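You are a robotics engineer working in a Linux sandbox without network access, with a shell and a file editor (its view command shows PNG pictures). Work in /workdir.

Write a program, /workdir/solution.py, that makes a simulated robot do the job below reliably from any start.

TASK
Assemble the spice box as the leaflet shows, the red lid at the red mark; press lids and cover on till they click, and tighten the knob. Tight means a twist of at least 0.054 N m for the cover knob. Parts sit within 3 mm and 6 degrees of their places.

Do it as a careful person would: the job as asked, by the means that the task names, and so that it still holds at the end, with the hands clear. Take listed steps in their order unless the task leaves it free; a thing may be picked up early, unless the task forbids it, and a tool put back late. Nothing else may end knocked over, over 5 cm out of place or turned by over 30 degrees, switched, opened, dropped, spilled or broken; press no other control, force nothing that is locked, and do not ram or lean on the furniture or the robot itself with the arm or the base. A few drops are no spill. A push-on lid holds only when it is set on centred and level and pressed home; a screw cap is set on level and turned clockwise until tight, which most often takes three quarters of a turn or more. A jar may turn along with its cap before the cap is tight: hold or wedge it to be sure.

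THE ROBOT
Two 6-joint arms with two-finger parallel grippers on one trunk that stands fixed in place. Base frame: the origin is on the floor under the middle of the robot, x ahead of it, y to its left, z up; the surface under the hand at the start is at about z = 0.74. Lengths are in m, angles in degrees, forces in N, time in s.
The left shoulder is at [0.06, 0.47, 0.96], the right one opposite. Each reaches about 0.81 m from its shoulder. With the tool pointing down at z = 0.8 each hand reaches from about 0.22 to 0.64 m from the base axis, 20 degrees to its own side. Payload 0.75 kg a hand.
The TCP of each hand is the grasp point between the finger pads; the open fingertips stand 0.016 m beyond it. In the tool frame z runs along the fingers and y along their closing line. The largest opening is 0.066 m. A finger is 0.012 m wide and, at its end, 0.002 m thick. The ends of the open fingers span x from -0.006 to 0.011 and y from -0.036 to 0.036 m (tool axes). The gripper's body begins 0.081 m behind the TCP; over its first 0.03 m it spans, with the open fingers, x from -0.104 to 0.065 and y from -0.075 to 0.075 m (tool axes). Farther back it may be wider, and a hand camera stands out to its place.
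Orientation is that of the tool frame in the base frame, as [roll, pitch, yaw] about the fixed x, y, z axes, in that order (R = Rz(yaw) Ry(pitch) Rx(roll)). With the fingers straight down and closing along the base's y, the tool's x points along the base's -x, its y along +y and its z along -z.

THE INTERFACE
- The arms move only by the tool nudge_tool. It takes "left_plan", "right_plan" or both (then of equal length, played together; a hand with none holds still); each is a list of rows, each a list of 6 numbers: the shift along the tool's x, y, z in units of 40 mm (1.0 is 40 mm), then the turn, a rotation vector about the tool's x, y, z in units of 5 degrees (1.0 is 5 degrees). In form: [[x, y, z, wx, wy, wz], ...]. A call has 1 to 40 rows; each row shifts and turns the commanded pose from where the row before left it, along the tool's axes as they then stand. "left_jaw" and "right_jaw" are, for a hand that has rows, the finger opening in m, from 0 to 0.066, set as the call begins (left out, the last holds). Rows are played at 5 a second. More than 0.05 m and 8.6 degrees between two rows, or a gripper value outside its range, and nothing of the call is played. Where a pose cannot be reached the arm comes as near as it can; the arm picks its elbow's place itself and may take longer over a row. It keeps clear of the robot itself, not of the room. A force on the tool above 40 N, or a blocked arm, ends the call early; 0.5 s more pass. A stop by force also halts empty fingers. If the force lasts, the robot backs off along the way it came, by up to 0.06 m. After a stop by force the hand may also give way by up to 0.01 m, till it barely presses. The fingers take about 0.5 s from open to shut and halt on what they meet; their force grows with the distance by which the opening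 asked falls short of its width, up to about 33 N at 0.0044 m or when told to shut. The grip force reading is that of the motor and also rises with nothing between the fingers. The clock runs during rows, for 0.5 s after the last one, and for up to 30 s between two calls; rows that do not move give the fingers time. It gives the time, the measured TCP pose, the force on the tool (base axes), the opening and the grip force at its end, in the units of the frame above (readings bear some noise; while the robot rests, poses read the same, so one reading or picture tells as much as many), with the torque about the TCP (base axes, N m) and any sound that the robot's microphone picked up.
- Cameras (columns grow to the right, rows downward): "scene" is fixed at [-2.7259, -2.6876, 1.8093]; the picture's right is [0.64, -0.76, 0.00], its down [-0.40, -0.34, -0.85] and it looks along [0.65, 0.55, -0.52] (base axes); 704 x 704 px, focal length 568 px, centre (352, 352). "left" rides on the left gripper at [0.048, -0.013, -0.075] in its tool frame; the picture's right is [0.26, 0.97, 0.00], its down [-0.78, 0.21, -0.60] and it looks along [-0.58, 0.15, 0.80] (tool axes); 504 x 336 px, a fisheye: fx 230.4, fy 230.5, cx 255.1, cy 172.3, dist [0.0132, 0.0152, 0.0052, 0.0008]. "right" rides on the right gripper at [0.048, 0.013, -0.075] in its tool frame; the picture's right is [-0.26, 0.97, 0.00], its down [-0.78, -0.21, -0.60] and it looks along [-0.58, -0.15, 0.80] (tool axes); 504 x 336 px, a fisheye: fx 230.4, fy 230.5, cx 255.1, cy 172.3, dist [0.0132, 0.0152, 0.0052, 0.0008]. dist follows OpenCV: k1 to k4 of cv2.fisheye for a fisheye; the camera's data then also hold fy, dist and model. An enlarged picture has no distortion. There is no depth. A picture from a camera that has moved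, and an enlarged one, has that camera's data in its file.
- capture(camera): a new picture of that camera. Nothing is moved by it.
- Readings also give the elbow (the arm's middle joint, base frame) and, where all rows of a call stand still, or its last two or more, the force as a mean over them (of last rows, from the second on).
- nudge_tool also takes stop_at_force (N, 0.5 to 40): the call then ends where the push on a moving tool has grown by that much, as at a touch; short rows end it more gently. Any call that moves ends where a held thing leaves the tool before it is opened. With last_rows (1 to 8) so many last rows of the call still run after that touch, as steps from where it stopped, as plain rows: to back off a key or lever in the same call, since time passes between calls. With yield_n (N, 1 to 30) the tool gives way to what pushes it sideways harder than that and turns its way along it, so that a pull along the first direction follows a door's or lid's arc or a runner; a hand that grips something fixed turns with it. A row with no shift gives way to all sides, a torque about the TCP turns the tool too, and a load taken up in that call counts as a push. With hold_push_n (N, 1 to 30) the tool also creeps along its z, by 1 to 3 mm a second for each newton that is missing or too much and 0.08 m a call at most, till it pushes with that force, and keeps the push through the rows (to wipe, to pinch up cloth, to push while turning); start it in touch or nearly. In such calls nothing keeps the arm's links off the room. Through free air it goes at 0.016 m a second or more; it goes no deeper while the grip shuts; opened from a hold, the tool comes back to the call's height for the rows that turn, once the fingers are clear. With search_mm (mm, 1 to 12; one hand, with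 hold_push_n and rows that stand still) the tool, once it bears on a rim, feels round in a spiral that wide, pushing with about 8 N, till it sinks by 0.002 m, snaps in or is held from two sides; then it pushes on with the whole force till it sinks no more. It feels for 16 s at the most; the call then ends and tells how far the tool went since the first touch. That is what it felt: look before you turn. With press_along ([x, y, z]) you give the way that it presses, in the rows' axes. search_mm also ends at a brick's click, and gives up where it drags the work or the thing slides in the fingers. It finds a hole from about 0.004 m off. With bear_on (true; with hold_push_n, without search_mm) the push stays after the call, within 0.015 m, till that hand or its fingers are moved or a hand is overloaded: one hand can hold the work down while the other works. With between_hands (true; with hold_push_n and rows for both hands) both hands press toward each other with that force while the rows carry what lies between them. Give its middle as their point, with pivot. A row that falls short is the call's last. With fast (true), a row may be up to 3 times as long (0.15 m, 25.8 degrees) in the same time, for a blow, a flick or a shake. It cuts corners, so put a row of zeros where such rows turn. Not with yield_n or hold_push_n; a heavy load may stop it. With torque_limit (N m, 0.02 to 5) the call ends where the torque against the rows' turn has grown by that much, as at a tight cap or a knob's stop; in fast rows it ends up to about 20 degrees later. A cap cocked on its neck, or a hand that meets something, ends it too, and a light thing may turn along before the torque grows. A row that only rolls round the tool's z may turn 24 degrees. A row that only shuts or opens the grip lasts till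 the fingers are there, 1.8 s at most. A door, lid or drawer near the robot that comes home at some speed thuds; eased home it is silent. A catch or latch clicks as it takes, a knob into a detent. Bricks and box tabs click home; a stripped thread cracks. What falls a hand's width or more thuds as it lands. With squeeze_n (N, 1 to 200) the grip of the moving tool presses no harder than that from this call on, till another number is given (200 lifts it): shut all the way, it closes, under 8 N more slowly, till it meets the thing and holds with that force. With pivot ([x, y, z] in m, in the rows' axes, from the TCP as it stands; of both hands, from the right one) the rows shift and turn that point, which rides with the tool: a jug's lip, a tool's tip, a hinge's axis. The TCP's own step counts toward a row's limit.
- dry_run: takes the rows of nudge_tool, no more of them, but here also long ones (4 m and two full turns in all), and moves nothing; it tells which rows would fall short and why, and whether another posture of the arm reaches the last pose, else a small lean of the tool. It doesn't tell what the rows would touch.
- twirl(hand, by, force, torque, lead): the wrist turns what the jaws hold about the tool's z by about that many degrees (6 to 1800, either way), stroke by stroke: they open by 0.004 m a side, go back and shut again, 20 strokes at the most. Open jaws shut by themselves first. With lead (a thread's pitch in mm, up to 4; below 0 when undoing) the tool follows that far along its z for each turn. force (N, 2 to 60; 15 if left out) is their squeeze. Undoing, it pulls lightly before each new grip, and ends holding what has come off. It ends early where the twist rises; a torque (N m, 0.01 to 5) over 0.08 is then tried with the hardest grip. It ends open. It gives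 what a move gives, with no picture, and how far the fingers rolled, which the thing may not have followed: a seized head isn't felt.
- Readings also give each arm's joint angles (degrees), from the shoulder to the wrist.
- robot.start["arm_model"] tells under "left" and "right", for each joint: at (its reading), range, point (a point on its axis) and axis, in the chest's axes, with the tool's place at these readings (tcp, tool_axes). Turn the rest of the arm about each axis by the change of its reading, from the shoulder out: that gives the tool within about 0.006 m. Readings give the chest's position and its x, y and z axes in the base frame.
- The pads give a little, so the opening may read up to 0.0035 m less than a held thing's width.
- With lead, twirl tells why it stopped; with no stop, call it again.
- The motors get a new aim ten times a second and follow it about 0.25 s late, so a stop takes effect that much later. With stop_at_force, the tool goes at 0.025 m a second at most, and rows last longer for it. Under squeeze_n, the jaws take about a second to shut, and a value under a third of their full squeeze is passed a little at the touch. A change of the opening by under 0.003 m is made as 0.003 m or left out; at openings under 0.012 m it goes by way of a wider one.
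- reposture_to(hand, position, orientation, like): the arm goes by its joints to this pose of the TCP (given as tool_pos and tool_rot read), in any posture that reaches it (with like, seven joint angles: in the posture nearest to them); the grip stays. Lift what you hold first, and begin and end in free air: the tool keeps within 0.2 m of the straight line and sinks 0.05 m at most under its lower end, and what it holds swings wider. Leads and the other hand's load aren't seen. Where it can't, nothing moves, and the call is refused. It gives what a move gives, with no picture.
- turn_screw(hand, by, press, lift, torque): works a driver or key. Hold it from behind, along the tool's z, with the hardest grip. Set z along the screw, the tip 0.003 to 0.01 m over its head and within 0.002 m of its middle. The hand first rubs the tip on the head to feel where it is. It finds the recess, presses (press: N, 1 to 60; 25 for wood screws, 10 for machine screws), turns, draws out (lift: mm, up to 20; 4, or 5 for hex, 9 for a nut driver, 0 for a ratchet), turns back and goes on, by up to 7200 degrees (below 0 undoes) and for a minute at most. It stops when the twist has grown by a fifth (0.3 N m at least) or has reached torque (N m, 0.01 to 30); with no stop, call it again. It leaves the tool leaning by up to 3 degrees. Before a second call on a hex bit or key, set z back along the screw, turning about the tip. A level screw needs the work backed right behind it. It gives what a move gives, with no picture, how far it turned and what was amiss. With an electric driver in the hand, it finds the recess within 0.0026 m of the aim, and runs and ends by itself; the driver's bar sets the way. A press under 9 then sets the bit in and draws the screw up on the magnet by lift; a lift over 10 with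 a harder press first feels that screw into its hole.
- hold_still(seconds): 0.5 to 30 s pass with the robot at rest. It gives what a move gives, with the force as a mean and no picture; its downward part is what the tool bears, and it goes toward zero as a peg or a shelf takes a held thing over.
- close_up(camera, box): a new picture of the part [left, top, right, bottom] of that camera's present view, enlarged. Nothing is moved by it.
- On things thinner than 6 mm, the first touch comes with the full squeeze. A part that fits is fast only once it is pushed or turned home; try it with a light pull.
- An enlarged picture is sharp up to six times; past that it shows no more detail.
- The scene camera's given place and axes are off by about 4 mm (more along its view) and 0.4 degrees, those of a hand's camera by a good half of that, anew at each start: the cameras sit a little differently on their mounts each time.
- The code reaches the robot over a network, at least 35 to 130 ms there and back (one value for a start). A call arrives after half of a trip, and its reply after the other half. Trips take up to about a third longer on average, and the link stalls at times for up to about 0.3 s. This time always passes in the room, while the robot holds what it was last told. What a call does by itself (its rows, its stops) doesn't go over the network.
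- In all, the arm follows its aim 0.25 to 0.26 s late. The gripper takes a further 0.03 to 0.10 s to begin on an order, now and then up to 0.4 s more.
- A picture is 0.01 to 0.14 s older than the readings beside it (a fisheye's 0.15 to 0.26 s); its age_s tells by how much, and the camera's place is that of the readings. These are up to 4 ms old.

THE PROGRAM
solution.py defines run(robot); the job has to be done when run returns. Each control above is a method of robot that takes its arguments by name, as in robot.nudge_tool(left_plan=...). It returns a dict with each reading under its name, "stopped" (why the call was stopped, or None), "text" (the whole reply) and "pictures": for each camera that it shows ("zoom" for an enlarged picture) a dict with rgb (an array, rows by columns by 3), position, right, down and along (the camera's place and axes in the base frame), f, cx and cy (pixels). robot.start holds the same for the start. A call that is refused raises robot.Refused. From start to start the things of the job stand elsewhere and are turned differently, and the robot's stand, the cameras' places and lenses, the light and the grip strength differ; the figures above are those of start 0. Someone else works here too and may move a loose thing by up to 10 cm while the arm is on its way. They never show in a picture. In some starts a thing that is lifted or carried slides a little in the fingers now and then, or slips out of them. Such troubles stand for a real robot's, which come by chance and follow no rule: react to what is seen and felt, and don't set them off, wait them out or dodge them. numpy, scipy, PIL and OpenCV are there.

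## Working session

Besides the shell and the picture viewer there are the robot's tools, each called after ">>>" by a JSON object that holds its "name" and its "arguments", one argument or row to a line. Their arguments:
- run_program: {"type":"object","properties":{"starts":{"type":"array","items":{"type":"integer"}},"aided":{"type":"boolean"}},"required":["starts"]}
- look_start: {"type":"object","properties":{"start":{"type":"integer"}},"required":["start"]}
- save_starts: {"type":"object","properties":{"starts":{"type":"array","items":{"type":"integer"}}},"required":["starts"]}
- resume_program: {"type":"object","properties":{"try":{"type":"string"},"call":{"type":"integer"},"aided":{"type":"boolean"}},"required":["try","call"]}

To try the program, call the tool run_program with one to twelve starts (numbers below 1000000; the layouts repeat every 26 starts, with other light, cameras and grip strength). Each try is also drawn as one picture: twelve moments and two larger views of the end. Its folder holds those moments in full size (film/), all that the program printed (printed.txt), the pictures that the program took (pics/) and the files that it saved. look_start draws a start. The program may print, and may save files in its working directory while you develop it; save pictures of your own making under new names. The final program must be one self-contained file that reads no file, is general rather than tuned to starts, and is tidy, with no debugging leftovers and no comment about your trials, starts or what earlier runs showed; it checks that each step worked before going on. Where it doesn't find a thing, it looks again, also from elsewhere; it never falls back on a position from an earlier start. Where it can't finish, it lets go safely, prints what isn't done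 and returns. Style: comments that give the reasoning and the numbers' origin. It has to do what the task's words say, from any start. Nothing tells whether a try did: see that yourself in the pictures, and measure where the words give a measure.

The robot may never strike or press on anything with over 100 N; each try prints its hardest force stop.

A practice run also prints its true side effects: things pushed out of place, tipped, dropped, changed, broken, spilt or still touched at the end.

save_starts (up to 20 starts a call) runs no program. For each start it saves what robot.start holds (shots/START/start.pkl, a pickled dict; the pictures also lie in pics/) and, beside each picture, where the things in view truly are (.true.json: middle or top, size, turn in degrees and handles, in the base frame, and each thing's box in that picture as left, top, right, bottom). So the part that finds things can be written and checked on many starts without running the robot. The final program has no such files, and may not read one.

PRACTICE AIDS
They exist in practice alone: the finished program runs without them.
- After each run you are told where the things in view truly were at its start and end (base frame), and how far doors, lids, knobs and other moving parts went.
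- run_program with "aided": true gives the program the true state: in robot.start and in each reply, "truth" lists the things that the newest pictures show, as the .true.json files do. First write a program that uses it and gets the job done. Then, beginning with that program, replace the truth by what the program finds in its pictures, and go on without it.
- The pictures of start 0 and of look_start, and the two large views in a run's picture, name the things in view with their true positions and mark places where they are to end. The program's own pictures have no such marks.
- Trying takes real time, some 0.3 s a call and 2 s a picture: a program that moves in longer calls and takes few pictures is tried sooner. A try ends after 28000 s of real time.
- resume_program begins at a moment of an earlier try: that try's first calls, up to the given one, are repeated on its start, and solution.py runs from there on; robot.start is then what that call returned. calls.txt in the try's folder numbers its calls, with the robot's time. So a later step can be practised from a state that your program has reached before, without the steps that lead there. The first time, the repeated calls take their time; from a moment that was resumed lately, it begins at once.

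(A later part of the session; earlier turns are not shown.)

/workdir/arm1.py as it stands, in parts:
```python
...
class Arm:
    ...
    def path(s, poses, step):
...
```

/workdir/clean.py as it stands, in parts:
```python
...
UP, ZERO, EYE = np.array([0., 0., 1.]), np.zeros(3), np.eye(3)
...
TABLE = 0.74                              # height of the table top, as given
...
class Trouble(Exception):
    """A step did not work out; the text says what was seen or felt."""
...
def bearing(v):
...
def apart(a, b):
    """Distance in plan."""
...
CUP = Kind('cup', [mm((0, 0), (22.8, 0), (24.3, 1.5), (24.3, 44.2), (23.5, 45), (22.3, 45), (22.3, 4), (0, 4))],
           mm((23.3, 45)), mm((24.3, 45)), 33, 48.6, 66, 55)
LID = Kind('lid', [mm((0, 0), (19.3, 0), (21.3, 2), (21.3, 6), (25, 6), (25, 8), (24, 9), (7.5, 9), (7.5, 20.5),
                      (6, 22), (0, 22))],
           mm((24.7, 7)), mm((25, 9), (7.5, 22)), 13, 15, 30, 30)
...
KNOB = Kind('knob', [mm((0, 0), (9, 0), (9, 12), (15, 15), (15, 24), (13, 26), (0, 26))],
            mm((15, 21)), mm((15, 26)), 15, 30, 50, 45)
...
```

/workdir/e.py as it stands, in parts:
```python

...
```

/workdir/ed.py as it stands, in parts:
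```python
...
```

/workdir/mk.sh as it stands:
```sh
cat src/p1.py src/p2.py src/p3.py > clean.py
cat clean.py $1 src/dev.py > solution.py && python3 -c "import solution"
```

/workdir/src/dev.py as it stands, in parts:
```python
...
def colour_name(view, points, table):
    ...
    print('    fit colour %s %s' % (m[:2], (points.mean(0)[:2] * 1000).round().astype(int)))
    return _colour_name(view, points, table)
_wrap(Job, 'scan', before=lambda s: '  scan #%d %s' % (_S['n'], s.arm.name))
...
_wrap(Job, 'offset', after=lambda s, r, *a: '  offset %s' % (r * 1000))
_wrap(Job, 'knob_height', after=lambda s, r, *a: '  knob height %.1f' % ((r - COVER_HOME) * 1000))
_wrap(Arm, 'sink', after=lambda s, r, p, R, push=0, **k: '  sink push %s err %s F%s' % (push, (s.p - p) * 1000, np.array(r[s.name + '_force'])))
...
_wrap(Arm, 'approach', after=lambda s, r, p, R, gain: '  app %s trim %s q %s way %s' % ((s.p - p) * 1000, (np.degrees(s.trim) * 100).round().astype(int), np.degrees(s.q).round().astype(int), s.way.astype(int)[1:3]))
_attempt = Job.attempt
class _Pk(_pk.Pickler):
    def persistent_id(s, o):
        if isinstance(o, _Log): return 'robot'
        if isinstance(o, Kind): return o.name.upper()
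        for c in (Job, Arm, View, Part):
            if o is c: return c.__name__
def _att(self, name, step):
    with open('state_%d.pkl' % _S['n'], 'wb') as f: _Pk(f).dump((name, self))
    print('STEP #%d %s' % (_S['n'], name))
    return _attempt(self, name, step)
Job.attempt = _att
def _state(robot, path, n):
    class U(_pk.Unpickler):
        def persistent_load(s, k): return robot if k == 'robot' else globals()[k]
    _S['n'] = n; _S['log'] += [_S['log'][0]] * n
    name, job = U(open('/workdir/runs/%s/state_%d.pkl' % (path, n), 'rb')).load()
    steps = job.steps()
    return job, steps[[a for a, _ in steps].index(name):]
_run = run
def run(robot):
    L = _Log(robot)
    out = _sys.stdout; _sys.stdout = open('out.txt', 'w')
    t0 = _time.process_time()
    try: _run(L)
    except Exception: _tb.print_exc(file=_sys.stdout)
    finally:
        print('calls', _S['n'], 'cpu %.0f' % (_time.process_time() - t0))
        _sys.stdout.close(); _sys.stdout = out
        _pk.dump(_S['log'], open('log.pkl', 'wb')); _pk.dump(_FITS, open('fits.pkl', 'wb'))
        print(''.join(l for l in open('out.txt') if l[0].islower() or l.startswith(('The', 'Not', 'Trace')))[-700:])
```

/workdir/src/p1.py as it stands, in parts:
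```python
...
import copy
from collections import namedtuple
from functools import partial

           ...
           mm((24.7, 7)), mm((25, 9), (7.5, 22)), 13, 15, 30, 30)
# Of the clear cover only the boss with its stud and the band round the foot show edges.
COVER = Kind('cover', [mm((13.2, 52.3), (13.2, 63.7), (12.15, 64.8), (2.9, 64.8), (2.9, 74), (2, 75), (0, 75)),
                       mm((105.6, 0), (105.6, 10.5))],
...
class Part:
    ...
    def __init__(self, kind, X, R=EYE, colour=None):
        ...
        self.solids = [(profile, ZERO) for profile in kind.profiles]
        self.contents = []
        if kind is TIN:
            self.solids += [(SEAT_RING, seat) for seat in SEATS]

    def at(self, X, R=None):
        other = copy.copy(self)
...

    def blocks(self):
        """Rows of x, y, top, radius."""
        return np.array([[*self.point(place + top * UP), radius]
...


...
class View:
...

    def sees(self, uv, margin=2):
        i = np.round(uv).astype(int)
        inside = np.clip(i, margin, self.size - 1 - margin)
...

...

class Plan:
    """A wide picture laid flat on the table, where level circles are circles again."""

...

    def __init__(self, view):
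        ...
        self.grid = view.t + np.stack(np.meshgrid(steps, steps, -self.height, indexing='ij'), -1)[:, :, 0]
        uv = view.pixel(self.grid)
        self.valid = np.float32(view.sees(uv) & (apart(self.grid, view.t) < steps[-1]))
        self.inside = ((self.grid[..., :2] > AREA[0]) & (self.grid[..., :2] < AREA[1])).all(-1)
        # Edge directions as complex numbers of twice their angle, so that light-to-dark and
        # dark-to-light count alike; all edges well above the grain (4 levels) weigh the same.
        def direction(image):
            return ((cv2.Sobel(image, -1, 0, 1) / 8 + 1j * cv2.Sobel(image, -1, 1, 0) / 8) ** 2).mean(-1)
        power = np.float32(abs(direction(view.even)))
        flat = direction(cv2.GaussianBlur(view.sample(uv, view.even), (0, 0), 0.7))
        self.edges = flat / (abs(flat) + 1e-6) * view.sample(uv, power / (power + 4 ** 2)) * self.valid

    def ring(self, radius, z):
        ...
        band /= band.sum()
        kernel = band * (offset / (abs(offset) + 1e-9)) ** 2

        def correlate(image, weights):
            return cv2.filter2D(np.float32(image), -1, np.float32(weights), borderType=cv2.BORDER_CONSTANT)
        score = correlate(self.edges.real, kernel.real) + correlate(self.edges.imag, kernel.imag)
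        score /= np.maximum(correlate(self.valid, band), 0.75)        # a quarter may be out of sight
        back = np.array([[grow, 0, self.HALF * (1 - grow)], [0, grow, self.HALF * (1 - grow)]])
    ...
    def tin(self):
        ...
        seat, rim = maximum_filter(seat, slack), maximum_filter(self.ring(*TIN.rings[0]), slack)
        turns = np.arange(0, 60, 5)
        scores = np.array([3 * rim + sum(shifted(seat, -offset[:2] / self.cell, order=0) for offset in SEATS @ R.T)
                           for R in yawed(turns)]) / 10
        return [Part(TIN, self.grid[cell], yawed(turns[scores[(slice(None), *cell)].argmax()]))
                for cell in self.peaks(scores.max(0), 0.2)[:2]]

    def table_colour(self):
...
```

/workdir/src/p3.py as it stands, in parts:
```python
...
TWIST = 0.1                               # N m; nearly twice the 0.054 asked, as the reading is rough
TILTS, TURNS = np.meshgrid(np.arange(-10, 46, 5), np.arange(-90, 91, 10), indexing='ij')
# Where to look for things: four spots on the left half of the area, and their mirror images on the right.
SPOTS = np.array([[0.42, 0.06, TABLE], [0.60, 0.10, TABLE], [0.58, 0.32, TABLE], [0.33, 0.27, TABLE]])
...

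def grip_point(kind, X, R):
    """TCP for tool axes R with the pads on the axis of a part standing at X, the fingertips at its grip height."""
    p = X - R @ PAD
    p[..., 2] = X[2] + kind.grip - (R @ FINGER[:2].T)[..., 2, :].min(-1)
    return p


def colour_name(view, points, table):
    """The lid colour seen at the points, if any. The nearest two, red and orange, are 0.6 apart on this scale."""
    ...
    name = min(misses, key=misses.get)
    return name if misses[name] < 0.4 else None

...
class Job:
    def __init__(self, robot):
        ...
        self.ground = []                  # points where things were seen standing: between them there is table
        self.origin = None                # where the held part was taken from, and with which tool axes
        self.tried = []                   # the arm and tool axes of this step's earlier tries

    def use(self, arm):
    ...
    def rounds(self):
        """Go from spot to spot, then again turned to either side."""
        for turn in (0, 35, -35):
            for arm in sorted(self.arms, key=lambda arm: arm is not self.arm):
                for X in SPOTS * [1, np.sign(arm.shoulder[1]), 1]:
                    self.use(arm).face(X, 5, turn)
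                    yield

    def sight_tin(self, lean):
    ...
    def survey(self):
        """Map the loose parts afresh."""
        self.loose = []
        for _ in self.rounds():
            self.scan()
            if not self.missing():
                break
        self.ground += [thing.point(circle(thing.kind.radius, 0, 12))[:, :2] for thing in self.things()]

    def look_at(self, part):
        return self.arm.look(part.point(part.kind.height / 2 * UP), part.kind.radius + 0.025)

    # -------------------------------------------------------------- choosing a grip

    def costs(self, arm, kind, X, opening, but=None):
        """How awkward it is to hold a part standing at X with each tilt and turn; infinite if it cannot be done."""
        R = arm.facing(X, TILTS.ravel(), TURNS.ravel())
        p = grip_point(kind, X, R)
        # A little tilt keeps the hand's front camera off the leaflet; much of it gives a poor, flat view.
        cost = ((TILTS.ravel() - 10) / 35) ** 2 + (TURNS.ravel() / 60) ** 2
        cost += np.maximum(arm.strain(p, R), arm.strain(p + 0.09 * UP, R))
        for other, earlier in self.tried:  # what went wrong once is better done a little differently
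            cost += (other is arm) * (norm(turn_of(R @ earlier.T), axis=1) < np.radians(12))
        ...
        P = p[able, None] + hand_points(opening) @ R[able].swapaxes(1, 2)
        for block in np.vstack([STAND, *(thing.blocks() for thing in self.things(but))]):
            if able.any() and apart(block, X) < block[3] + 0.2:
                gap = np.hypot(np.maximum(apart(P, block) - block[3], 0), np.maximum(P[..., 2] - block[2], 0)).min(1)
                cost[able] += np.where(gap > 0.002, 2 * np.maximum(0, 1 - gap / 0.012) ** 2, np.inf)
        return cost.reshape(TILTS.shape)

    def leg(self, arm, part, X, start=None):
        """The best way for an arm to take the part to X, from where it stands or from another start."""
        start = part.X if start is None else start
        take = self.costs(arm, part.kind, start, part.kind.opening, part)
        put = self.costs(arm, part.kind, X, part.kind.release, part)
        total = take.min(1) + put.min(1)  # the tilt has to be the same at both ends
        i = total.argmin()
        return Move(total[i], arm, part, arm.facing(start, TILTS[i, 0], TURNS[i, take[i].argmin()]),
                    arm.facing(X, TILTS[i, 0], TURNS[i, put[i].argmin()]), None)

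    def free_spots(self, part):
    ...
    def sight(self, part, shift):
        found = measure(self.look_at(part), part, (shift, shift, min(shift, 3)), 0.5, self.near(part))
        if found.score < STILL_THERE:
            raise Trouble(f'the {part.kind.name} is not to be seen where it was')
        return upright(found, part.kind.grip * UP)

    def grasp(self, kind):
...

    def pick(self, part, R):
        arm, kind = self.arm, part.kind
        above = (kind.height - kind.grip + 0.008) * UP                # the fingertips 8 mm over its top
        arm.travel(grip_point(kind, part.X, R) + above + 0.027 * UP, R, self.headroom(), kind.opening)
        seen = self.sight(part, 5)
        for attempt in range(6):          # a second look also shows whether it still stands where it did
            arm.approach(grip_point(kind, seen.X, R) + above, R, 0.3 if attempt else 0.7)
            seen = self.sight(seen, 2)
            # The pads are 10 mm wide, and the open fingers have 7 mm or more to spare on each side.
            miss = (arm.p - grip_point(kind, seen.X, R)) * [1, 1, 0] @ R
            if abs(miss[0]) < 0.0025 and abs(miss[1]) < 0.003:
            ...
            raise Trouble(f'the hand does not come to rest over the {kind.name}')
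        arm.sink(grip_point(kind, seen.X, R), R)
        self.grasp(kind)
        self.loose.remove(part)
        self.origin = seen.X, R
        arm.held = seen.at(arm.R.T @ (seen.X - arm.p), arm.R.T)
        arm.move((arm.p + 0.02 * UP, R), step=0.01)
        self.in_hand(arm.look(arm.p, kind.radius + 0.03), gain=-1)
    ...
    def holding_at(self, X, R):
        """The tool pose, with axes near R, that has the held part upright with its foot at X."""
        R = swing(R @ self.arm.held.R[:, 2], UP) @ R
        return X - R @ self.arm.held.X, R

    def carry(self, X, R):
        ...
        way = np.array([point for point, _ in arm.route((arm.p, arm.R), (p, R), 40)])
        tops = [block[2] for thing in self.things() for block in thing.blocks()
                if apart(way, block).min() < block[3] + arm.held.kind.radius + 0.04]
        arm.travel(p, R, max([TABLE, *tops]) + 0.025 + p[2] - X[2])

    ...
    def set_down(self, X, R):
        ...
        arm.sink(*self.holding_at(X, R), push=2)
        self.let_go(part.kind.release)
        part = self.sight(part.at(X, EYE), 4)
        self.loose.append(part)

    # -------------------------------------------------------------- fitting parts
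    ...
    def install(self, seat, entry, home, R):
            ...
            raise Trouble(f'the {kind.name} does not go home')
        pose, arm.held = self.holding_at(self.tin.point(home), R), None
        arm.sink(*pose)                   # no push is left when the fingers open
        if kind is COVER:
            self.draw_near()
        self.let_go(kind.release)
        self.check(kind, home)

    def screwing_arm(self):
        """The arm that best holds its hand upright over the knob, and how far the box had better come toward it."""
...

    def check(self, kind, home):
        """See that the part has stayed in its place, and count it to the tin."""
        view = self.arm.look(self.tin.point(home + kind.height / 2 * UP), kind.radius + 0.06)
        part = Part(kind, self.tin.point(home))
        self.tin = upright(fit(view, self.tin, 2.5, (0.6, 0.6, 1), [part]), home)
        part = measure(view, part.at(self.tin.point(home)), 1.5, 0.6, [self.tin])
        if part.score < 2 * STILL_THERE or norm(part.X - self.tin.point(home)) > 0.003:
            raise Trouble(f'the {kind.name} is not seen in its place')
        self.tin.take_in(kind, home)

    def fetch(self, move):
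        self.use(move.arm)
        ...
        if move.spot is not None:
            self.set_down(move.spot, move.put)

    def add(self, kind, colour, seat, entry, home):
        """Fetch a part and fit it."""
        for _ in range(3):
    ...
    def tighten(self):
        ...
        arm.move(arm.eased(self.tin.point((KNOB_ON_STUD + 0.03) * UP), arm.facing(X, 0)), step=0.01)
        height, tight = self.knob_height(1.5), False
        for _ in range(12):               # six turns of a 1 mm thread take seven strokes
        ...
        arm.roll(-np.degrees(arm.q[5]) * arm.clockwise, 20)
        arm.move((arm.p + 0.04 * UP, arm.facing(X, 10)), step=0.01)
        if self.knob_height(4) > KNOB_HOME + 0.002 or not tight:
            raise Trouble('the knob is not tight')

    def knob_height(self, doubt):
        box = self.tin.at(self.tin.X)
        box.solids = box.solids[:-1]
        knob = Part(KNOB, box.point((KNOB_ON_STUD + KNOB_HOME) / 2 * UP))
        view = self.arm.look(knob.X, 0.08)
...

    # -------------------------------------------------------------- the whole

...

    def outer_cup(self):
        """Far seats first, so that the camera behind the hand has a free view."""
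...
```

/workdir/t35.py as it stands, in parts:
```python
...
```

```bash
cd /workdir && cat > t38.py <<'EOF'
from clean import *
import pickle
class Rb: start=pickle.load(open('shots/1/start.pkl','rb'))
a=Arm(Rb,'left'); print(np.degrees(a.limits).round().T)
np.set_printoptions(linewidth=200,suppress=True)
for d in (0.3,0.4,0.5,0.6,0.7):
    X=np.r_[a.shoulder[:2]+d*np.array([np.cos(-.5),np.sin(-.5)]),TABLE]
    row=[]
    for turn in (0,20,40,60,90):
        t=np.arange(-45,76,5); R=a.facing(X,t,turn); p=grip_point(CUP,X,R)
        s=np.maximum(a.strain(p,R),a.strain(p+.09*UP,R)); ok=t[s<1]
        row.append('%d:%s'%(turn,(int(ok.min()),int(ok.max())) if len(ok) else None))
    print(d,*row)
for k in (CUP,LID,KNOB):
    for t in (50,60,65,70):
        R=a.facing(X,t,0); p=grip_point(k,X,R); print(k.name,t,round(((p+hand_points(.05)@R.T)[:,2].min()-TABLE)*1000),end='; ')
    print()
EOF
python3 t38.py; python3 - <<'EOF'
import sys; sys.path.insert(0,'/workdir')
import os; os.chdir('/workdir')
from dv import *
L=load('runs/035_start30')
for n,k,r in L[139:146]:
    if 'truth' in r and n=='close_up': print(r['truth'][1]); print({c:p['rgb'].shape for c,p in r['pictures'].items()},k); break
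EOF
```

```text
[[-175. -104.    2. -175. -105. -175.]
 [ 175.   70.  178.  175.  126.  175.]]
0.3 0:(-45, 10) 20:(-45, 10) 40:(-45, 25) 60:(-45, 45) 90:(-45, 75)
0.4 0:(-45, 15) 20:(-45, 15) 40:(-45, 30) 60:(-45, 50) 90:(-45, 75)
0.5 0:(-20, 20) 20:(-20, 25) 40:(-25, 40) 60:(-40, 55) 90:(-45, 75)
0.6 0:(10, 30) 20:(10, 40) 40:(10, 50) 60:(15, 60) 90:None
0.7 0:(35, 40) 20:(40, 55) 40:(50, 60) 60:None 90:None
cup 50 33; cup 60 33; cup 65 23; cup 70 13; 
lid 50 13; lid 60 13; lid 65 3; lid 70 -7; 
knob 50 15; knob 60 15; knob 65 5; knob 70 -5; 
{'name': 'spice cup', 'centre': [0.474, 0.063, 0.766], 'size': [0.049, 0.049, 0.045], 'yaw': 61.0, 'tilt': 0, 'foot_top_z': [0.744, 0.789]}
{'zoom': (504, 504, 3)} {'camera': 'left', 'box': [133, 0, 341, 208]}
```

```bash
cd /workdir && cp -r src src_v5 && cat > /tmp/e2.py <<'EOF'
from ed import sub
sub('p1',
"from collections import namedtuple\n", "from collections import Counter, namedtuple\n",
"""COVER = Kind('cover',""", """COVER = Kind('cover',""",
"""# Of the clear cover only the boss""",
"""OVERTURNED_LID = Kind('lid', LID.profiles, LID.rings, LID.blocks, 2, 50, 66, 66)       # taken by its rim
# Of the clear cover only the boss""",
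"""        self.contents = []
        if kind is TIN:
            self.solids += [(SEAT_RING, seat) for seat in SEATS]
""",
"""        self.contents = []
        self.fallen = False               # it does not stand upright on the table
        if kind is TIN:
            self.solids += [(SEAT_RING, seat) for seat in SEATS]
""",
"""    def blocks(self):
""",
"""    def take_out_last(self):
        *self.contents, (kind, _) = self.contents
        self.solids = self.solids[:-len(kind.profiles)]

    def hull(self):
        return self.point(np.vstack([circle(*corner) for corner in np.vstack(self.kind.profiles)]))

    def blocks(self):
""",
"""class Plan:
""",
'''def edge_directions(image):
    """Edges as complex numbers of twice their angle, so that light-to-dark and dark-to-light count alike."""
    return ((cv2.Sobel(image, -1, 0, 1) / 8 + 1j * cv2.Sobel(image, -1, 1, 0) / 8) ** 2).mean(-1)


def correlate(image, weights):
    """For each cell, how well the image agrees with the weights laid round it."""
    return sum(cv2.filter2D(np.float32(half(image)), -1, np.float32(half(weights)), borderType=cv2.BORDER_CONSTANT)
               for half in ((np.real, np.imag) if np.iscomplexobj(weights) else (np.real,)))


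class Plan:
''',
"""        uv = view.pixel(self.grid)
        self.valid""", """        uv = np.array([view.pixel(row) for row in self.grid], np.float32)
        self.valid""",
"""        # Edge directions as complex numbers of twice their angle, so that light-to-dark and
        # dark-to-light count alike; all edges well above the grain (4 levels) weigh the same.
        def direction(image):
            return ((cv2.Sobel(image, -1, 0, 1) / 8 + 1j * cv2.Sobel(image, -1, 1, 0) / 8) ** 2).mean(-1)
        power = np.float32(abs(direction(view.even)))
        flat = direction(cv2.GaussianBlur(view.sample(uv, view.even), (0, 0), 0.7))
""",
"""        # All edges well above the grain (4 levels) weigh the same.
        power = np.float32(abs(edge_directions(view.even)))
        flat = edge_directions(cv2.GaussianBlur(view.sample(uv, view.even), (0, 0), 0.7))
""",
"""        kernel = band * (offset / (abs(offset) + 1e-9)) ** 2

        def correlate(image, weights):
            return cv2.filter2D(np.float32(image), -1, np.float32(weights), borderType=cv2.BORDER_CONSTANT)
        score = correlate(self.edges.real, kernel.real) + correlate(self.edges.imag, kernel.imag)
""",
"""        score = correlate(self.edges, band * (offset / (abs(offset) + 1e-9)) ** 2)
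""",
"""        turns = np.arange(0, 60, 5)
        scores = np.array([3 * rim + sum(shifted(seat, -offset[:2] / self.cell, order=0) for offset in SEATS @ R.T)
                           for R in yawed(turns)]) / 10
        return [Part(TIN, self.grid[cell], yawed(turns[scores[(slice(None), *cell)].argmax()]))
                for cell in self.peaks(scores.max(0), 0.2)[:2]]
""",
"""        best, turns = np.zeros_like(rim), np.zeros_like(rim)
        for turn in range(0, 60, 5):
            seats = sum(shifted(seat, -offset[:2] / self.cell, order=0) for offset in SEATS @ yawed(turn).T)
            turns[seats > best], best = turn, np.maximum(best, seats)
        return [Part(TIN, self.grid[cell], yawed(turns[cell])) for cell in self.peaks((3 * rim + best) / 10, 0.2)[:2]]
""",
"""    def sees(self, uv, margin=2):
""",
'''    def ray(self, uv):
        """The direction in which a pixel of an enlarged picture looks."""
        return self.R @ unit(np.r_[np.add(uv, .5) - [self.picture['cx'], self.picture['cy']], self.f])

    def sees(self, uv, margin=2):
''')
s=open('src/p1.py').read()
s+='''

def fallen_poses(view, part, known, count=8):
    """The likeliest poses, in an enlarged picture, of a part that may lie any way up and on top of others.

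    Its outline is slid over the edges that no known thing accounts for, with its axis in 300
    directions 12 degrees apart and at four heights; that is near enough for fit() to go on from.
    """
    shrink = 3                            # to cells of about 1.5 mm
    new = np.uint8(view.mask)
    for thing in known:
        if thing.kind is TIN:
            for uv in view.pixel(visible_edges(view, thing, ())[0]):
                cv2.circle(new, np.round(uv).astype(int), 3, 0, -1)
        elif thing.kind is not COVER and view.sees(view.pixel(thing.X), -60):
            cv2.fillConvexPoly(new, cv2.convexHull(np.int32(view.pixel(thing.hull()))), 0)
    edges = edge_directions(view.even)
    edges = edges / (abs(edges) + 3 ** 2) * new
    edges = cv2.GaussianBlur(np.dstack([edges.real, edges.imag]), (0, 0), shrink)[::shrink, ::shrink] @ [1, 1j]

    profile, middle = part.kind.profiles[0], view.size / 2
    centre, ahead = (profile[:, 1].min() + profile[:, 1].max()) / 2 * UP, view.ray(middle)
    k = np.arange(300)
    axes = turned(np.outer(np.arccos(1 - (k + .5) / 150), [1, 0, 0]))
    axes = yawed(137.5 * k) @ axes        # the golden angle spreads them evenly
    best, poses, which = np.zeros(edges.shape), [], np.zeros(edges.shape, int)
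    for height in TABLE + mm(20, 45, 70, 95):
        X = view.t + ahead * (height - view.t[2]) / ahead[2]
        half = int(0.036 * view.f / norm(X - view.t) / shrink)
        for R in axes:
            eye = (view.t - X) @ R + centre
            P, T = outline(profile, eye, 0.002)
            shown = ~hidden(P, eye, profile)
            uv, _, normal = view.across(X + (P[shown] - centre) @ R.T, T[shown] @ R.T)
            u, v = np.round((uv - middle) / shrink).astype(int).T + half
            template = np.zeros((2 * half + 1,) * 2, complex)
            template[v, u] = (normal @ [1j, 1]) ** 2
            score = correlate(edges, template / np.sqrt(np.count_nonzero(template)))
            which[score > best], best = len(poses), np.maximum(best, score)
            poses.append((height, R))
    cells = sorted(zip(*np.nonzero(best == maximum_filter(best, 7))), key=lambda cell: -best[cell])
    for v, u in cells[:count]:
        (height, R), ray = poses[which[v, u]], view.ray((u * shrink, v * shrink))
        R = swing(ahead, ray) @ R
        yield part.at(view.t + ray * (height - view.t[2]) / ray[2] - R @ centre, R)
'''
open('src/p1.py','w').write(s)
EOF
PYTHONPATH=. python3 /tmp/e2.py && sh mk.sh && python3 t35.py
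```

```text
import 90 MB
view 99 MB
plan 168 MB
tin 168 MB
places 168 MB
fit 168 MB
```

```bash
cd /workdir && cat > /tmp/e3.py <<'EOF'
from ed import sub
sub('p3',
"""TILTS, TURNS = np.meshgrid(np.arange(-10, 46, 5), np.arange(-90, 91, 10), indexing='ij')
""",
"""TILTS, TURNS = np.arange(-10, 46, 5), np.arange(-90, 91, 10)          # of the hand; flatter, it sees too little
""",
'''def grip_point(kind, X, R):
    """TCP for tool axes R with the pads on the axis of a part standing at X, the fingertips at its grip height."""
    p = X - R @ PAD
    p[..., 2] = X[2] + kind.grip - (R @ FINGER[:2].T)[..., 2, :].min(-1)
    return p
''',
'''def grip_point(part, R):
    """TCP for tool axes R with the pads on the part's axis, the fingertips at its grip height and off the table."""
    axis = part.R[:, 2]
    ahead = np.maximum(0.005, (axis @ R @ (PAD - FINGER[:2]).T).max(-1))
    p = part.X + np.multiply.outer(part.kind.grip + ahead, axis) - R @ PAD
    p[..., 2] += np.maximum(0, TABLE + 0.006 - fingertips(p, R))
    return p


def fingertips(p, R):
    """Their height."""
    return p[..., 2] + (R @ FINGER[:2].T)[..., 2, :].min(-1)
''',
"""        self.origin = None                # where the held part was taken from, and with which tool axes
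        self.tried = []                   # the arm and tool axes of this step's earlier tries
""",
"""        self.origin = None                # where and how the held part can be set down if its step fails
        self.tried = []                   # the arm and tool axes of this step's earlier tries
        self.tight = False
""",
'''        """Go from spot to spot, then again turned to either side."""
        for turn in (0, 35, -35):
            for arm in sorted(self.arms, key=lambda arm: arm is not self.arm):
                for X in SPOTS * [1, np.sign(arm.shoulder[1]), 1]:
                    self.use(arm).face(X, 5, turn)
                    yield
''',
'''        """Go from spot to spot, then again turned to either side. Yields the spot and the turn."""
        for turn in (0, 35, -35):
            for arm in sorted(self.arms, key=lambda arm: arm is not self.arm):
                for X in SPOTS * [1, np.sign(arm.shoulder[1]), 1]:
                    self.use(arm).face(X, 5, turn)
                    yield X, turn
''',
'''        """Map the loose parts afresh."""
        self.loose = []
        for _ in self.rounds():
            self.scan()
            if not self.missing():
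                break
        self.ground += [thing.point(circle(thing.kind.radius, 0, 12))[:, :2] for thing in self.things()]

    def look_at(self, part):
        return self.arm.look(part.point(part.kind.height / 2 * UP), part.kind.radius + 0.025)
''',
'''        """Map the loose parts afresh. What the first round does not show standing may have fallen."""
        self.loose = []
        for X, turn in self.rounds():
            self.scan()
            if turn and self.ground and self.missing():
                self.seek_fallen(X)
            if not self.missing():
                break
        self.ground += [thing.hull()[:, :2] for thing in self.things() if not thing.fallen]

    def look_at(self, part):
        return self.arm.look(part.point(part.kind.height / 2 * UP), part.kind.radius + 0.025)

    def credit(self, view, part, table):
        """The score of a fallen part's pose, or 0 if it has the wrong colour, floats or lies inside something."""
        hull, blocks = part.hull(), np.vstack([thing.blocks() for thing in self.things()])
        middle, low = hull.mean(0), hull[:, 2].min()
        under = blocks[apart(blocks, middle) < blocks[:, 3] + part.kind.radius + 0.01]
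        within = (apart(blocks, middle) < blocks[:, 3]) & (blocks[:, 2] > middle[2] + 0.003) & (blocks[:, 3] < 0.1)
        if not TABLE - 0.006 < low < max([TABLE, *under[:, 2]]) + 0.006 or within.any():
            return 0.
        colour = 'black' if part.kind is KNOB else part.colour
        if colour and colour_name(view, (hull + middle) / 2, table, 0.7) != colour:
            return 0.
        return part.score * min(1, part.shown / 0.6)

    def seek_fallen(self, X):
        """Add a missing part that lies round X, if a closer look from another side shows it too."""
        table, view = Plan(self.arm.look()).table_colour(), self.arm.look(X, 0.15)
        tin = fit(view, self.tin, 3, 0.6)
        known, parts = [tin, *self.loose], []
        for kind, colour in dict.fromkeys(self.missing()):
            for guess in fallen_poses(view, Part(kind, X, colour=colour), known):
                parts.append(measure(view, guess, (3, 3, 10), 8, axes=view.R))
        part = max(parts, key=lambda part: self.credit(view, part, table))
        if self.credit(view, part, table) > 2 * STILL_THERE:
            self.arm.face(part.X, 10, 0, 0.2)
            view = self.look_at(part)
            part = measure(view, part, 4, 4)
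            if self.credit(view, part, table) > FOUND:
                part.fallen = True
                self.loose.append(part)
''',
'''def colour_name(view, points, table):''', '''def colour_name(view, points, table, slack=0.4):''',
'''misses[name] < 0.4 else''', '''misses[name] < slack else''',
'''    def costs(self, arm, kind, X, opening, but=None):
        """How awkward it is to hold a part standing at X with each tilt and turn; infinite if it cannot be done."""
        R = arm.facing(X, TILTS.ravel(), TURNS.ravel())
        p = grip_point(kind, X, R)
        # A little tilt keeps the hand's front camera off the leaflet; much of it gives a poor, flat view.
        cost = ((TILTS.ravel() - 10) / 35) ** 2 + (TURNS.ravel() / 60) ** 2
        cost += np.maximum(arm.strain(p, R), arm.strain(p + 0.09 * UP, R))
''',
'''    def grips(self, arm, part, opening, but, tilts=TILTS, turns=TURNS):
        """For each tilt against the part's axis, the cost and the tool axes of the best grip; infinite for none."""
        R = arm.facing(part.X, np.repeat(tilts, len(turns)), np.tile(turns, len(tilts)))
        R = swing(UP, part.R[:, 2]) @ R
        p = grip_point(part, R)
        # A little tilt keeps the hand's front camera off the leaflet; much of it gives a poor, flat view.
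        tilt = np.degrees(np.arctan2(-R[:, 2, 0], -R[:, 2, 2]))
        turn = (bearing(R[:, :, 1].T) - bearing(part.X - arm.shoulder) + 90) % 360 - 180
        cost = ((tilt - 10) / 35) ** 2 + (turn / 60) ** 2
        cost += np.maximum(arm.strain(p, R), arm.strain(p + 0.09 * UP, R))
        cost[abs(R[:, 2, 1]) > 0.15] = np.inf                         # the fingers come straight down on either side
''',
'''        for block in np.vstack([STAND, *(thing.blocks() for thing in self.things(but))]):
''',
'''        for block in np.vstack([STAND, [0, 0, TABLE, 100], *(thing.blocks() for thing in self.things(but))]):
''',
'''        return cost.reshape(TILTS.shape)

    def leg(self, arm, part, X, start=None):
        """The best way for an arm to take the part to X, from where it stands or from another start."""
        start = part.X if start is None else start
        take = self.costs(arm, part.kind, start, part.kind.opening, part)
        put = self.costs(arm, part.kind, X, part.kind.release, part)
        total = take.min(1) + put.min(1)  # the tilt has to be the same at both ends
        i = total.argmin()
        return Move(total[i], arm, part, arm.facing(start, TILTS[i, 0], TURNS[i, take[i].argmin()]),
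                    arm.facing(X, TILTS[i, 0], TURNS[i, put[i].argmin()]), None)
''',
'''        best = cost.reshape(len(tilts), -1).argmin(1) + len(turns) * np.arange(len(tilts))
        return cost[best], R[best]

    def leg(self, arm, part, X, start=None):
        """The best way for an arm to take the part to X, from where it stands or from another start."""
        taking, take = self.grips(arm, part if start is None else part.at(start), part.kind.opening, part)
        putting, put = self.grips(arm, part.at(X), part.kind.release, part)
        i = (taking + putting).argmin()   # the tilt has to be the same at both ends
        return Move(taking[i] + putting[i], arm, part, take[i], put[i], None)

    def righting(self, arm, part, spot):
        """The best way to take a fallen part to a spot. The hand turns it by 90 degrees at most, so it may still lean."""
        before, after = np.arange(-10, 181, 10), np.arange(-10, 61, 10)
        taking, take = self.grips(arm, part, part.kind.opening, part, before, np.arange(-180, 180, 10))
        putting, put = self.grips(arm, part.at(spot, EYE), part.kind.opening, part, after)
        total = taking[:, None] + putting + abs(before[:, None] - after) / 4
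        i, j = np.unravel_index(total.argmin(), total.shape)
        return Move(total[i, j], arm, part, take[i], put[j], spot)
''',
'''        found = measure(self.look_at(part), part, (shift, shift, min(shift, 3)), 0.5, self.near(part))
        if found.score < STILL_THERE:
            raise Trouble(f'the {part.kind.name} is not to be seen where it was')
        return upright(found, part.kind.grip * UP)
''',
'''        lean = 3 if part.fallen else 0.5
        found = measure(self.look_at(part), part, (shift, shift, min(shift, 3)), lean, self.near(part))
        if found.score < STILL_THERE:
            raise Trouble(f'the {part.kind.name} is not to be seen where it was')
        return found if part.fallen else upright(found, part.kind.grip * UP)
''',
'''        above = (kind.height - kind.grip + 0.008) * UP                # the fingertips 8 mm over its top
        arm.travel(grip_point(kind, part.X, R) + above''',
'''        above = (part.hull()[:, 2].max() + 0.008 - fingertips(grip_point(part, R), R)) * UP
        arm.travel(grip_point(part, R) + above''',
"arm.approach(grip_point(kind, seen.X, R) + above", "arm.approach(grip_point(seen, R) + above",
"miss = (arm.p - grip_point(kind, seen.X, R))", "miss = (arm.p - grip_point(seen, R))",
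"arm.sink(grip_point(kind, seen.X, R), R)", "arm.sink(grip_point(seen, R), R)",
'''        self.origin = seen.X, R
        arm.held = seen.at(arm.R.T @ (seen.X - arm.p), arm.R.T)
''',
'''        self.origin = origin or (seen.X, R)
        arm.held = seen.at(arm.R.T @ (seen.X - arm.p), arm.R.T @ seen.R)
''',
"    def pick(self, part, R):", "    def pick(self, part, R, origin=None):",
'''        """The tool pose, with axes near R, that has the held part upright with its foot at X."""
        R = swing(R @ self.arm.held.R[:, 2], UP) @ R
        return X - R @ self.arm.held.X, R
''',
'''        """The tool pose, with axes near R, that has the held part upright at X; a fallen one leans as R has it."""
        held = self.arm.held
        if not held.fallen:
            R = swing(R @ held.R[:, 2], UP) @ R
        return np.r_[(X - R @ held.X)[:2], X[2] - (held.hull() @ R[2]).min()], R
''',
'''        tops = [block[2] for thing in self.things() for block in thing.blocks()
                if apart(way, block).min() < block[3] + arm.held.kind.radius + 0.04]
''',
'''        room = arm.held.kind.radius + (0.2 if arm.held.fallen else 0.04)      # a hand laid flat comes as low as its load
        tops = [block[2] for thing in self.things() for block in thing.blocks() if apart(way, block).min() < block[3] + room]
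''',
'''        self.let_go(part.kind.release)
        part = self.sight(part.at(X, EYE), 4)
        self.loose.append(part)
''',
'''        self.let_go(part.kind.opening if part.fallen else part.kind.release)

    def stand_up(self, part):
        """Take a fallen part to a free spot and turn it so far that it drops onto its foot, or next time will."""
        if part.kind is LID and part.R[2, 2] < 0.6:
            part.kind = OVERTURNED_LID
        moves = [self.righting(arm, part, spot) for spot in self.free_spots(part)[::3][:6] for arm in self.arms]
        move = min(moves, key=lambda move: move.cost, default=None)
        if move is None or move.cost == np.inf:
            raise Trouble(f'there is no way to take up the fallen {part.kind.name}')
        arm = self.use(move.arm)
        self.tried.append((arm, move.take))
        self.pick(part, move.take, (move.spot, move.put))
        above = np.r_[arm.p[:2], self.headroom() + 0.03]
        arm.travel(*arm.eased(above, arm.facing(above, 10)), above[2])        # the wrist unwinds first
        self.set_down(move.spot, move.put)
''',
'''        pose, arm.held = self.holding_at(self.tin.point(home), R), None
        arm.sink(*pose)                   # no push is left when the fingers open
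''',
'''        pose, arm.held = self.holding_at(self.tin.point(home), R), None
        self.tin.take_in(kind, home)
        arm.sink(*pose)                   # no push is left when the fingers open
''',
'''        self.check(kind, home)

''', '''        self.check_last()

''',
'''    def check(self, kind, home):
        """See that the part has stayed in its place, and count it to the tin."""
        view = self.arm.look(self.tin.point(home + kind.height / 2 * UP), kind.radius + 0.06)
        part = Part(kind, self.tin.point(home))
        self.tin = upright(fit(view, self.tin, 2.5, (0.6, 0.6, 1), [part]), home)
        part = measure(view, part.at(self.tin.point(home)), 1.5, 0.6, [self.tin])
        if part.score < 2 * STILL_THERE or norm(part.X - self.tin.point(home)) > 0.003:
            raise Trouble(f'the {kind.name} is not seen in its place')
        self.tin.take_in(kind, home)
''',
'''    def check_last(self):
        """See that the part last fitted has stayed in its place, if need be from other sides as well."""
        kind, home = self.tin.contents[-1]
        rest = self.tin.at(self.tin.X)
        rest.take_out_last()
        for turn in (0, 30, -30):
            if turn:
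                self.arm.face(rest.point(home), 10, turn, 0.2)
            view = self.arm.look(rest.point(home + kind.height / 2 * UP), kind.radius + 0.06)
            part = Part(kind, rest.point(home))
            rest = upright(fit(view, rest, 4 if turn else 2.5, (0.6, 0.6, 1), [part]), home)
            part = measure(view, part.at(rest.point(home)), 1.5, 0.6, [rest])
            if part.score > 2 * STILL_THERE and norm(part.X - rest.point(home)) < 0.003:
                self.tin = self.tin.at(rest.X, rest.R)
                return
        self.tin = rest
        raise Trouble(f'the {kind.name} is not seen in its place')
''',
'''            self.set_down(move.spot, move.put)

    def add(''',
'''            self.set_down(move.spot, move.put)
            self.loose.append(self.sight(move.part.at(move.spot), 4))

    def add(''',
'''        arm.move((arm.p + 0.04 * UP, arm.facing(X, 10)), step=0.01)
        if self.knob_height(4) > KNOB_HOME + 0.002 or not tight:
            raise Trouble('the knob is not tight')
''',
'''        arm.move((arm.p + 0.04 * UP, arm.facing(X, 10)), step=0.01)
        self.tight = tight and self.knob_height(4) < KNOB_HOME + 0.002
        if not self.tight:
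            raise Trouble('the knob is not tight')
''',
'''        box.solids = box.solids[:-1]
''', '''        box.take_out_last()
''')
s=open('src/p3.py').read()
i=s.index('    def outer_cup(self):')
s=s[:i]+'''    def take_stock(self):
        """After a failure: empty the hand, find everything again, and stand up what has fallen."""
        self.free_hand()
        if not self.ground:
            return
        self.find_tin(0.6)
        for _ in range(4):
            self.survey()
            fallen = [part for part in self.loose if part.fallen]
            if not fallen:
                return
            self.stand_up(fallen[0])
        raise Trouble('a fallen part does not stay upright')

    def centre_cup(self):
        self.bring_out_lids()
        self.add(CUP, None, SEATS[0], CUP_ENTRY, CUP_HOME)

    def outer_cup(self):
        """Far seats first, so that the camera behind the hand has a free view."""
        free = [seat for seat in SEATS if all(apart(seat, place) > 0 for _, place in self.tin.contents)]
        seat = max(free, key=lambda seat: apart(self.tin.point(seat), self.arms[1].shoulder))
        self.add(CUP, None, seat, CUP_ENTRY, CUP_HOME)

    def steps(self):
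        """What is still to be done, in the leaflet's order, going by what the tin holds."""
        steps = [('finding the parts', self.prepare),
                 ('the centre cup', self.centre_cup),
                 *((f'outer cup {k}', self.outer_cup) for k in range(1, 7)),
                 *((f'the {colour} lid', partial(self.add, LID, colour, SEATS[seat], LID_ENTRY, LID_HOME))
                   for colour, seat in LID_SEATS.items()),
                 ('the cover', partial(self.add, COVER, None, ZERO, COVER_ENTRY, COVER_HOME)),
                 ('the knob', partial(self.add, KNOB, None, ZERO, KNOB_ENTRY, KNOB_ON_STUD)),
                 ('tightening the knob', self.tighten)]
        return steps[1 + len(self.tin.contents) + self.tight:] if self.ground else steps

    def withdraw(self):
        """Leave the work with both hands empty and clear of it."""
        for step in (self.free_hand, self.free_hand, partial(self.let_go, 0.066), self.arm.park):
            try:
                if self.arm.held or self.arm.width < 0.04 or step == self.arm.park:
                    step()
            except Trouble as trouble:
                print(f'withdrawing: {trouble}')

    def run(self):
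        """Go through the steps; each may fail five times."""
        failures, in_order = Counter(), True
        while (steps := self.steps()) and failures[steps[0][0]] < 6:
            name, step = steps[0]
            try:
                if in_order:
                    step()
                    self.tried = []
                else:
                    self.take_stock()
                in_order = True
            except Trouble as trouble:
                print(f'{name}: {trouble}')
                failures[name] += 1
                in_order = False
        self.withdraw()
        print('Not done: ' + ', '.join(name for name, _ in steps) + '.' if steps else 'The spice box is assembled.')


def run(robot):
    Job(robot).run()
'''
open('src/p3.py','w').write(s)

s=open('src/dev.py').read()
a=s.index('_attempt = Job.attempt'); b=s.index('_run = run')
s=s[:a]+'''class _Pk(_pk.Pickler):
    def persistent_id(s, o):
        if isinstance(o, _Log): return 'robot'
        if isinstance(o, Kind): return 'OVERTURNED_LID' if o is OVERTURNED_LID else o.name.upper()
        for c in (Job, Arm, View, Part):
            if o is c: return c.__name__
_steps = Job.steps
def _st(self):
    r = _steps(self)
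    with open('state_%d.pkl' % _S['n'], 'wb') as f: _Pk(f).dump(('', self))
    if r: print('STEP #%d %s' % (_S['n'], r[0][0]))
    return r
Job.steps = _st
def _pose(p): return '%s %s axis %s %.2f' % (p.colour or p.kind.name, (p.hull().mean(0) * 1000).round().astype(int), (p.R[:, 2] * 100).round().astype(int), p.score)
def _sb(s, p):
    with open('state_%d.pkl' % _S['n'], 'wb') as f: _Pk(f).dump(('', s))
    return 'STANDUP #%d %s' % (_S['n'], _pose(p))
_wrap(Job, 'stand_up', before=_sb)
_wrap(Job, 'set_down', before=lambda s, X, R: '  set_down %s %s %s lean %.0f' % (s.arm.name, X * 1000, _tt(s.arm, R, X), np.degrees(np.arccos(min(1, (R @ s.arm.held.R)[2, 2])))))
def _sf(s, X):
    with open('seek_%d.pkl' % _S['n'], 'wb') as f: _Pk(f).dump(('', s))
    return '  seek #%d' % _S['n']
_wrap(Job, 'seek_fallen', before=_sf)
_credit = Job.credit
def _cr(s, view, part, table):
    c = _credit(s, view, part, table)
    if c > 0.1: print('    fit credit %.2f %s' % (c, _pose(part)))
    return c
Job.credit = _cr
def _load(robot, path):
    class U(_pk.Unpickler):
        def persistent_load(s, k): return robot if k == 'robot' else globals()[k]
    job = U(open('/workdir/runs/' + path, 'rb')).load()[1]
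    job.tight = getattr(job, 'tight', False)
    for p in job.things(): p.fallen = getattr(p, 'fallen', False)
    return job
def _state(robot, path, n):
    _S['n'] = n; _S['log'] += [_S['log'][0]] * n
    return _load(robot, '%s/state_%d.pkl' % (path, n))
'''+s[b:]
s=s.replace("def colour_name(view, points, table):","def colour_name(view, points, table, slack=0.4):").replace("return _colour_name(view, points, table)","return _colour_name(view, points, table, slack)")
open('src/dev.py','w').write(s)
EOF
PYTHONPATH=. python3 /tmp/e3.py && sh mk.sh && grep -h STEP runs/035_start26/out.txt | tr '\n' ';'
```

```text
STEP #0 finding the parts;STEP #104 making the lids ready;STEP #104 the centre cup;STEP #122 outer cup 1;STEP #142 outer cup 2;STEP #162 outer cup 3;STEP #188 outer cup 4;STEP #208 outer cup 5;STEP #228 outer cup 6;STEP #248 the white lid;STEP #267 the black lid;STEP #289 the green lid;STEP #312 the orange lid;STEP #336 the blue lid;STEP #355 the yellow lid;STEP #374 the red lid;STEP #407 the cover;STEP #430 the knob;STEP #452 tightening the knob;
```

```bash
cd /workdir && cat > /tmp/e4.py <<'EOF'
from ed import sub
s=open('src/p3.py').read()
a=s.index('    def check_last(self):'); b=s.index('    def fetch(self, move):')
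s=s[:a]+'''    def check_last(self, doubt=2.5):
        """See that the part last fitted is in its place, if need be from other sides as well. Returns its height."""
        kind, home = self.tin.contents[-1]
        slack, yaw = np.full(3, 1.5), 1
        if kind is KNOB:                  # it may be anywhere on its thread, and the box may have turned with it
            home, slack, yaw = (KNOB_ON_STUD + KNOB_HOME) / 2 * UP, np.array([0.7, 0.7, 3]), 4
        rest = self.tin.at(self.tin.X)
        rest.take_out_last()
        for turn in (0, 30, -30):
            if turn:
                self.arm.face(rest.point(home), 10, turn, 0.2)
            view = self.arm.look(rest.point(home + kind.height / 2 * UP), kind.radius + 0.06)
            part = Part(kind, rest.point(home))
            rest = upright(fit(view, rest, 4 if turn else doubt, (0.6, 0.6, yaw), [part]), home)
            part = measure(view, part.at(rest.point(home)), slack, 0.5, [rest])
            miss = part.X - rest.point(home)
            if part.score > 2 * STILL_THERE and norm(miss[:2]) < 0.003 and abs(miss[2]) < slack[2] / 500:
                self.tin = self.tin.at(rest.X, rest.R)
                return home[2] + miss[2]
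        self.tin = rest
        raise Trouble(f'the {kind.name} is not seen in its place')

'''+s[b:]
a=s.index('    def knob_height(self, doubt):'); b=s.index('    # -------------------------------------------------------------- the whole')
s=s[:a]+s[b:]
open('src/p3.py','w').write(s)
sub('p3',"        self.knob_height(4)\n","        self.check_last(4)\n","self.knob_height(1.5), False","self.check_last(1.5), False","self.knob_height(4) <","self.check_last(4) <")
sub('dev',"""_wrap(Job, 'knob_height', after=lambda s, r, *a: '  knob height %.1f' % ((r - COVER_HOME) * 1000))""","""_wrap(Job, 'check_last', after=lambda s, r, *a: '  h%.1f' % (r * 1000))""")
EOF
PYTHONPATH=. python3 /tmp/e4.py
cat > drop.py <<'EOF'

# ---- experiment: let parts go on the way to their seats ----
def _drop(job, X, R):
    arm = job.arm
    top = max(b[2] for b in job.tin.blocks())
    job.carry(np.r_[X[:2], top + 0.025], R)
    way = unit((job.tin.X - X) * [1, 1, 0])
    name, arm.held = arm.held.kind.name, None
    q = [arm.joints(arm.p + way * 0.012 * k, arm.R) for k in (1, 2, 3)]
    arm.follow(q, 0.066)
    arm.move(arm.eased(arm.p + 0.05 * UP, arm.R))
    arm.look()
    T = [o for o in _S['truth'] if o['name'].endswith(name)]
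    if T:
        o = min(T, key=lambda o: apart(np.array(o['centre']), X))
        print('DROP #%d %s at r%.0f -> %s tilt %d z %s' % (_S['n'], o['name'], apart(X, job.tin.X) * 1000, (np.array(o['centre']) * 1000).round().astype(int), o['tilt'], o['foot_top_z']))
    else: print('DROP #%d %s unseen' % (_S['n'], name))
EOF
cat drop.py > e.py; cat >> e.py <<'EOF'
def run(robot):
    job = _state(robot, '035_start26', 162)
    move = job.choose([p for p in job.loose if p.kind is CUP], job.tin.X)
    job.fetch(move)
    _drop(job, job.tin.X + 0.112 * unit((job.arm.p - job.tin.X) * [1, 1, 0]), move.put)
    job.take_stock()
EOF
sh mk.sh e.py
```

```text
(no output)
```

>>> {"name": "resume_program", "arguments": {
  "try": "035_start26",
  "call": 162,
  "aided": true
}}

```text
start 26: the program ran to its end; ended at 217 s after 0 calls; force stops 0; side effects: none; picture: runs/036_start26/film.png
truly, at the start (base frame, m): spice tin middle [0.406, 0.015, 0.756], turned -91.0 degrees; spice cup middle [0.331, 0.172, 0.762], turned 104.0 degrees; spice cup middle [0.476, 0.222, 0.762], turned 6.0 degrees; spice cup middle [0.561, 0.364, 0.762], turned -8.0 degrees; spice cup middle [0.244, 0.273, 0.762], turned -89.0 degrees; spice cup middle [0.244, 0.171, 0.762], turned 20.0 degrees; spice cup middle [0.326, 0.284, 0.762], turned 157.0 degrees; spice cup middle [0.454, 0.296, 0.762], turned 158.0 degrees; red cup lid middle [0.594, -0.09, 0.751], turned -41.0 degrees; yellow cup lid middle [0.558, 0.164, 0.751], turned -93.0 degrees; green cup lid middle [0.624, -0.288, 0.751], turned -92.0 degrees; black cup lid middle [0.557, -0.007, 0.751], turned -91.0 degrees; white cup lid middle [0.575, 0.283, 0.751], turned -89.0 degrees; blue cup lid middle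 [0.596, 0.088, 0.751], turned -79.0 degrees; orange cup lid middle [0.575, -0.182, 0.751], turned -147.0 degrees; clear cover middle [0.386, -0.227, 0.777], turned -86.0 degrees
truly, at the end (base frame, m): spice tin middle [0.406, 0.015, 0.756], turned -91.0 degrees; spice cup middle [0.406, 0.014, 0.766], turned 98.0 degrees; spice cup middle [0.438, -0.042, 0.766], turned -17.0 degrees; spice cup middle [0.561, 0.364, 0.762], turned -8.0 degrees; spice cup middle [0.244, 0.273, 0.762], turned -89.0 degrees; spice cup middle [0.244, 0.171, 0.762], turned 20.0 degrees; spice cup middle [0.326, 0.284, 0.762], turned 157.0 degrees; spice cup middle [0.471, 0.013, 0.766], turned 144.0 degrees; red cup lid middle [0.594, -0.09, 0.751], turned -41.0 degrees; yellow cup lid middle [0.558, 0.164, 0.751], turned -93.0 degrees; black cup lid middle [0.557, -0.007, 0.751], turned -91.0 degrees; white cup lid middle [0.575, 0.283, 0.751], turned -89.0 degrees; blue cup lid middle [0.596, 0.088, 0.751], turned -79.0 degrees; orange cup lid middle [0.575, -0.182, 0.751], turned -147.0 degrees; clear cover middle [0.386, -0.227, 0.777], turned -86.0 degrees; cover knob middle [0.544, -0.269, 0.753], turned 24.0 degrees
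Traceback (most recent call last):
calls 162 cpu 0
```

```bash
cd /workdir && tail -n 12 runs/036_start26/out.txt
```

```text
    return min((self.leg(arm, part, X) for arm in self.arms), key=lambda move: move.cost)
  File "solution.py", line 1081, in <genexpr>
    return min((self.leg(arm, part, X) for arm in self.arms), key=lambda move: move.cost)
                ~~~~~~~~^^^^^^^^^^^^^^
  File "solution.py", line 1057, in leg
    taking, take = self.grips(arm, part if start is None else part.at(start), part.kind.opening, part)
                   ~~~~~~~~~~^^^^^^^^^^^^^^^^^^^^^^^^^^^^^^^^^^^^^^^^^^^^^^^^^^^^^^^^^^^^^^^^^^^^^^^^^
  File "solution.py", line 1049, in grips
    if able.any() and apart(block, X) < block[3] + 0.2:
                                   ^
NameError: name 'X' is not defined
calls 162 cpu 0
```

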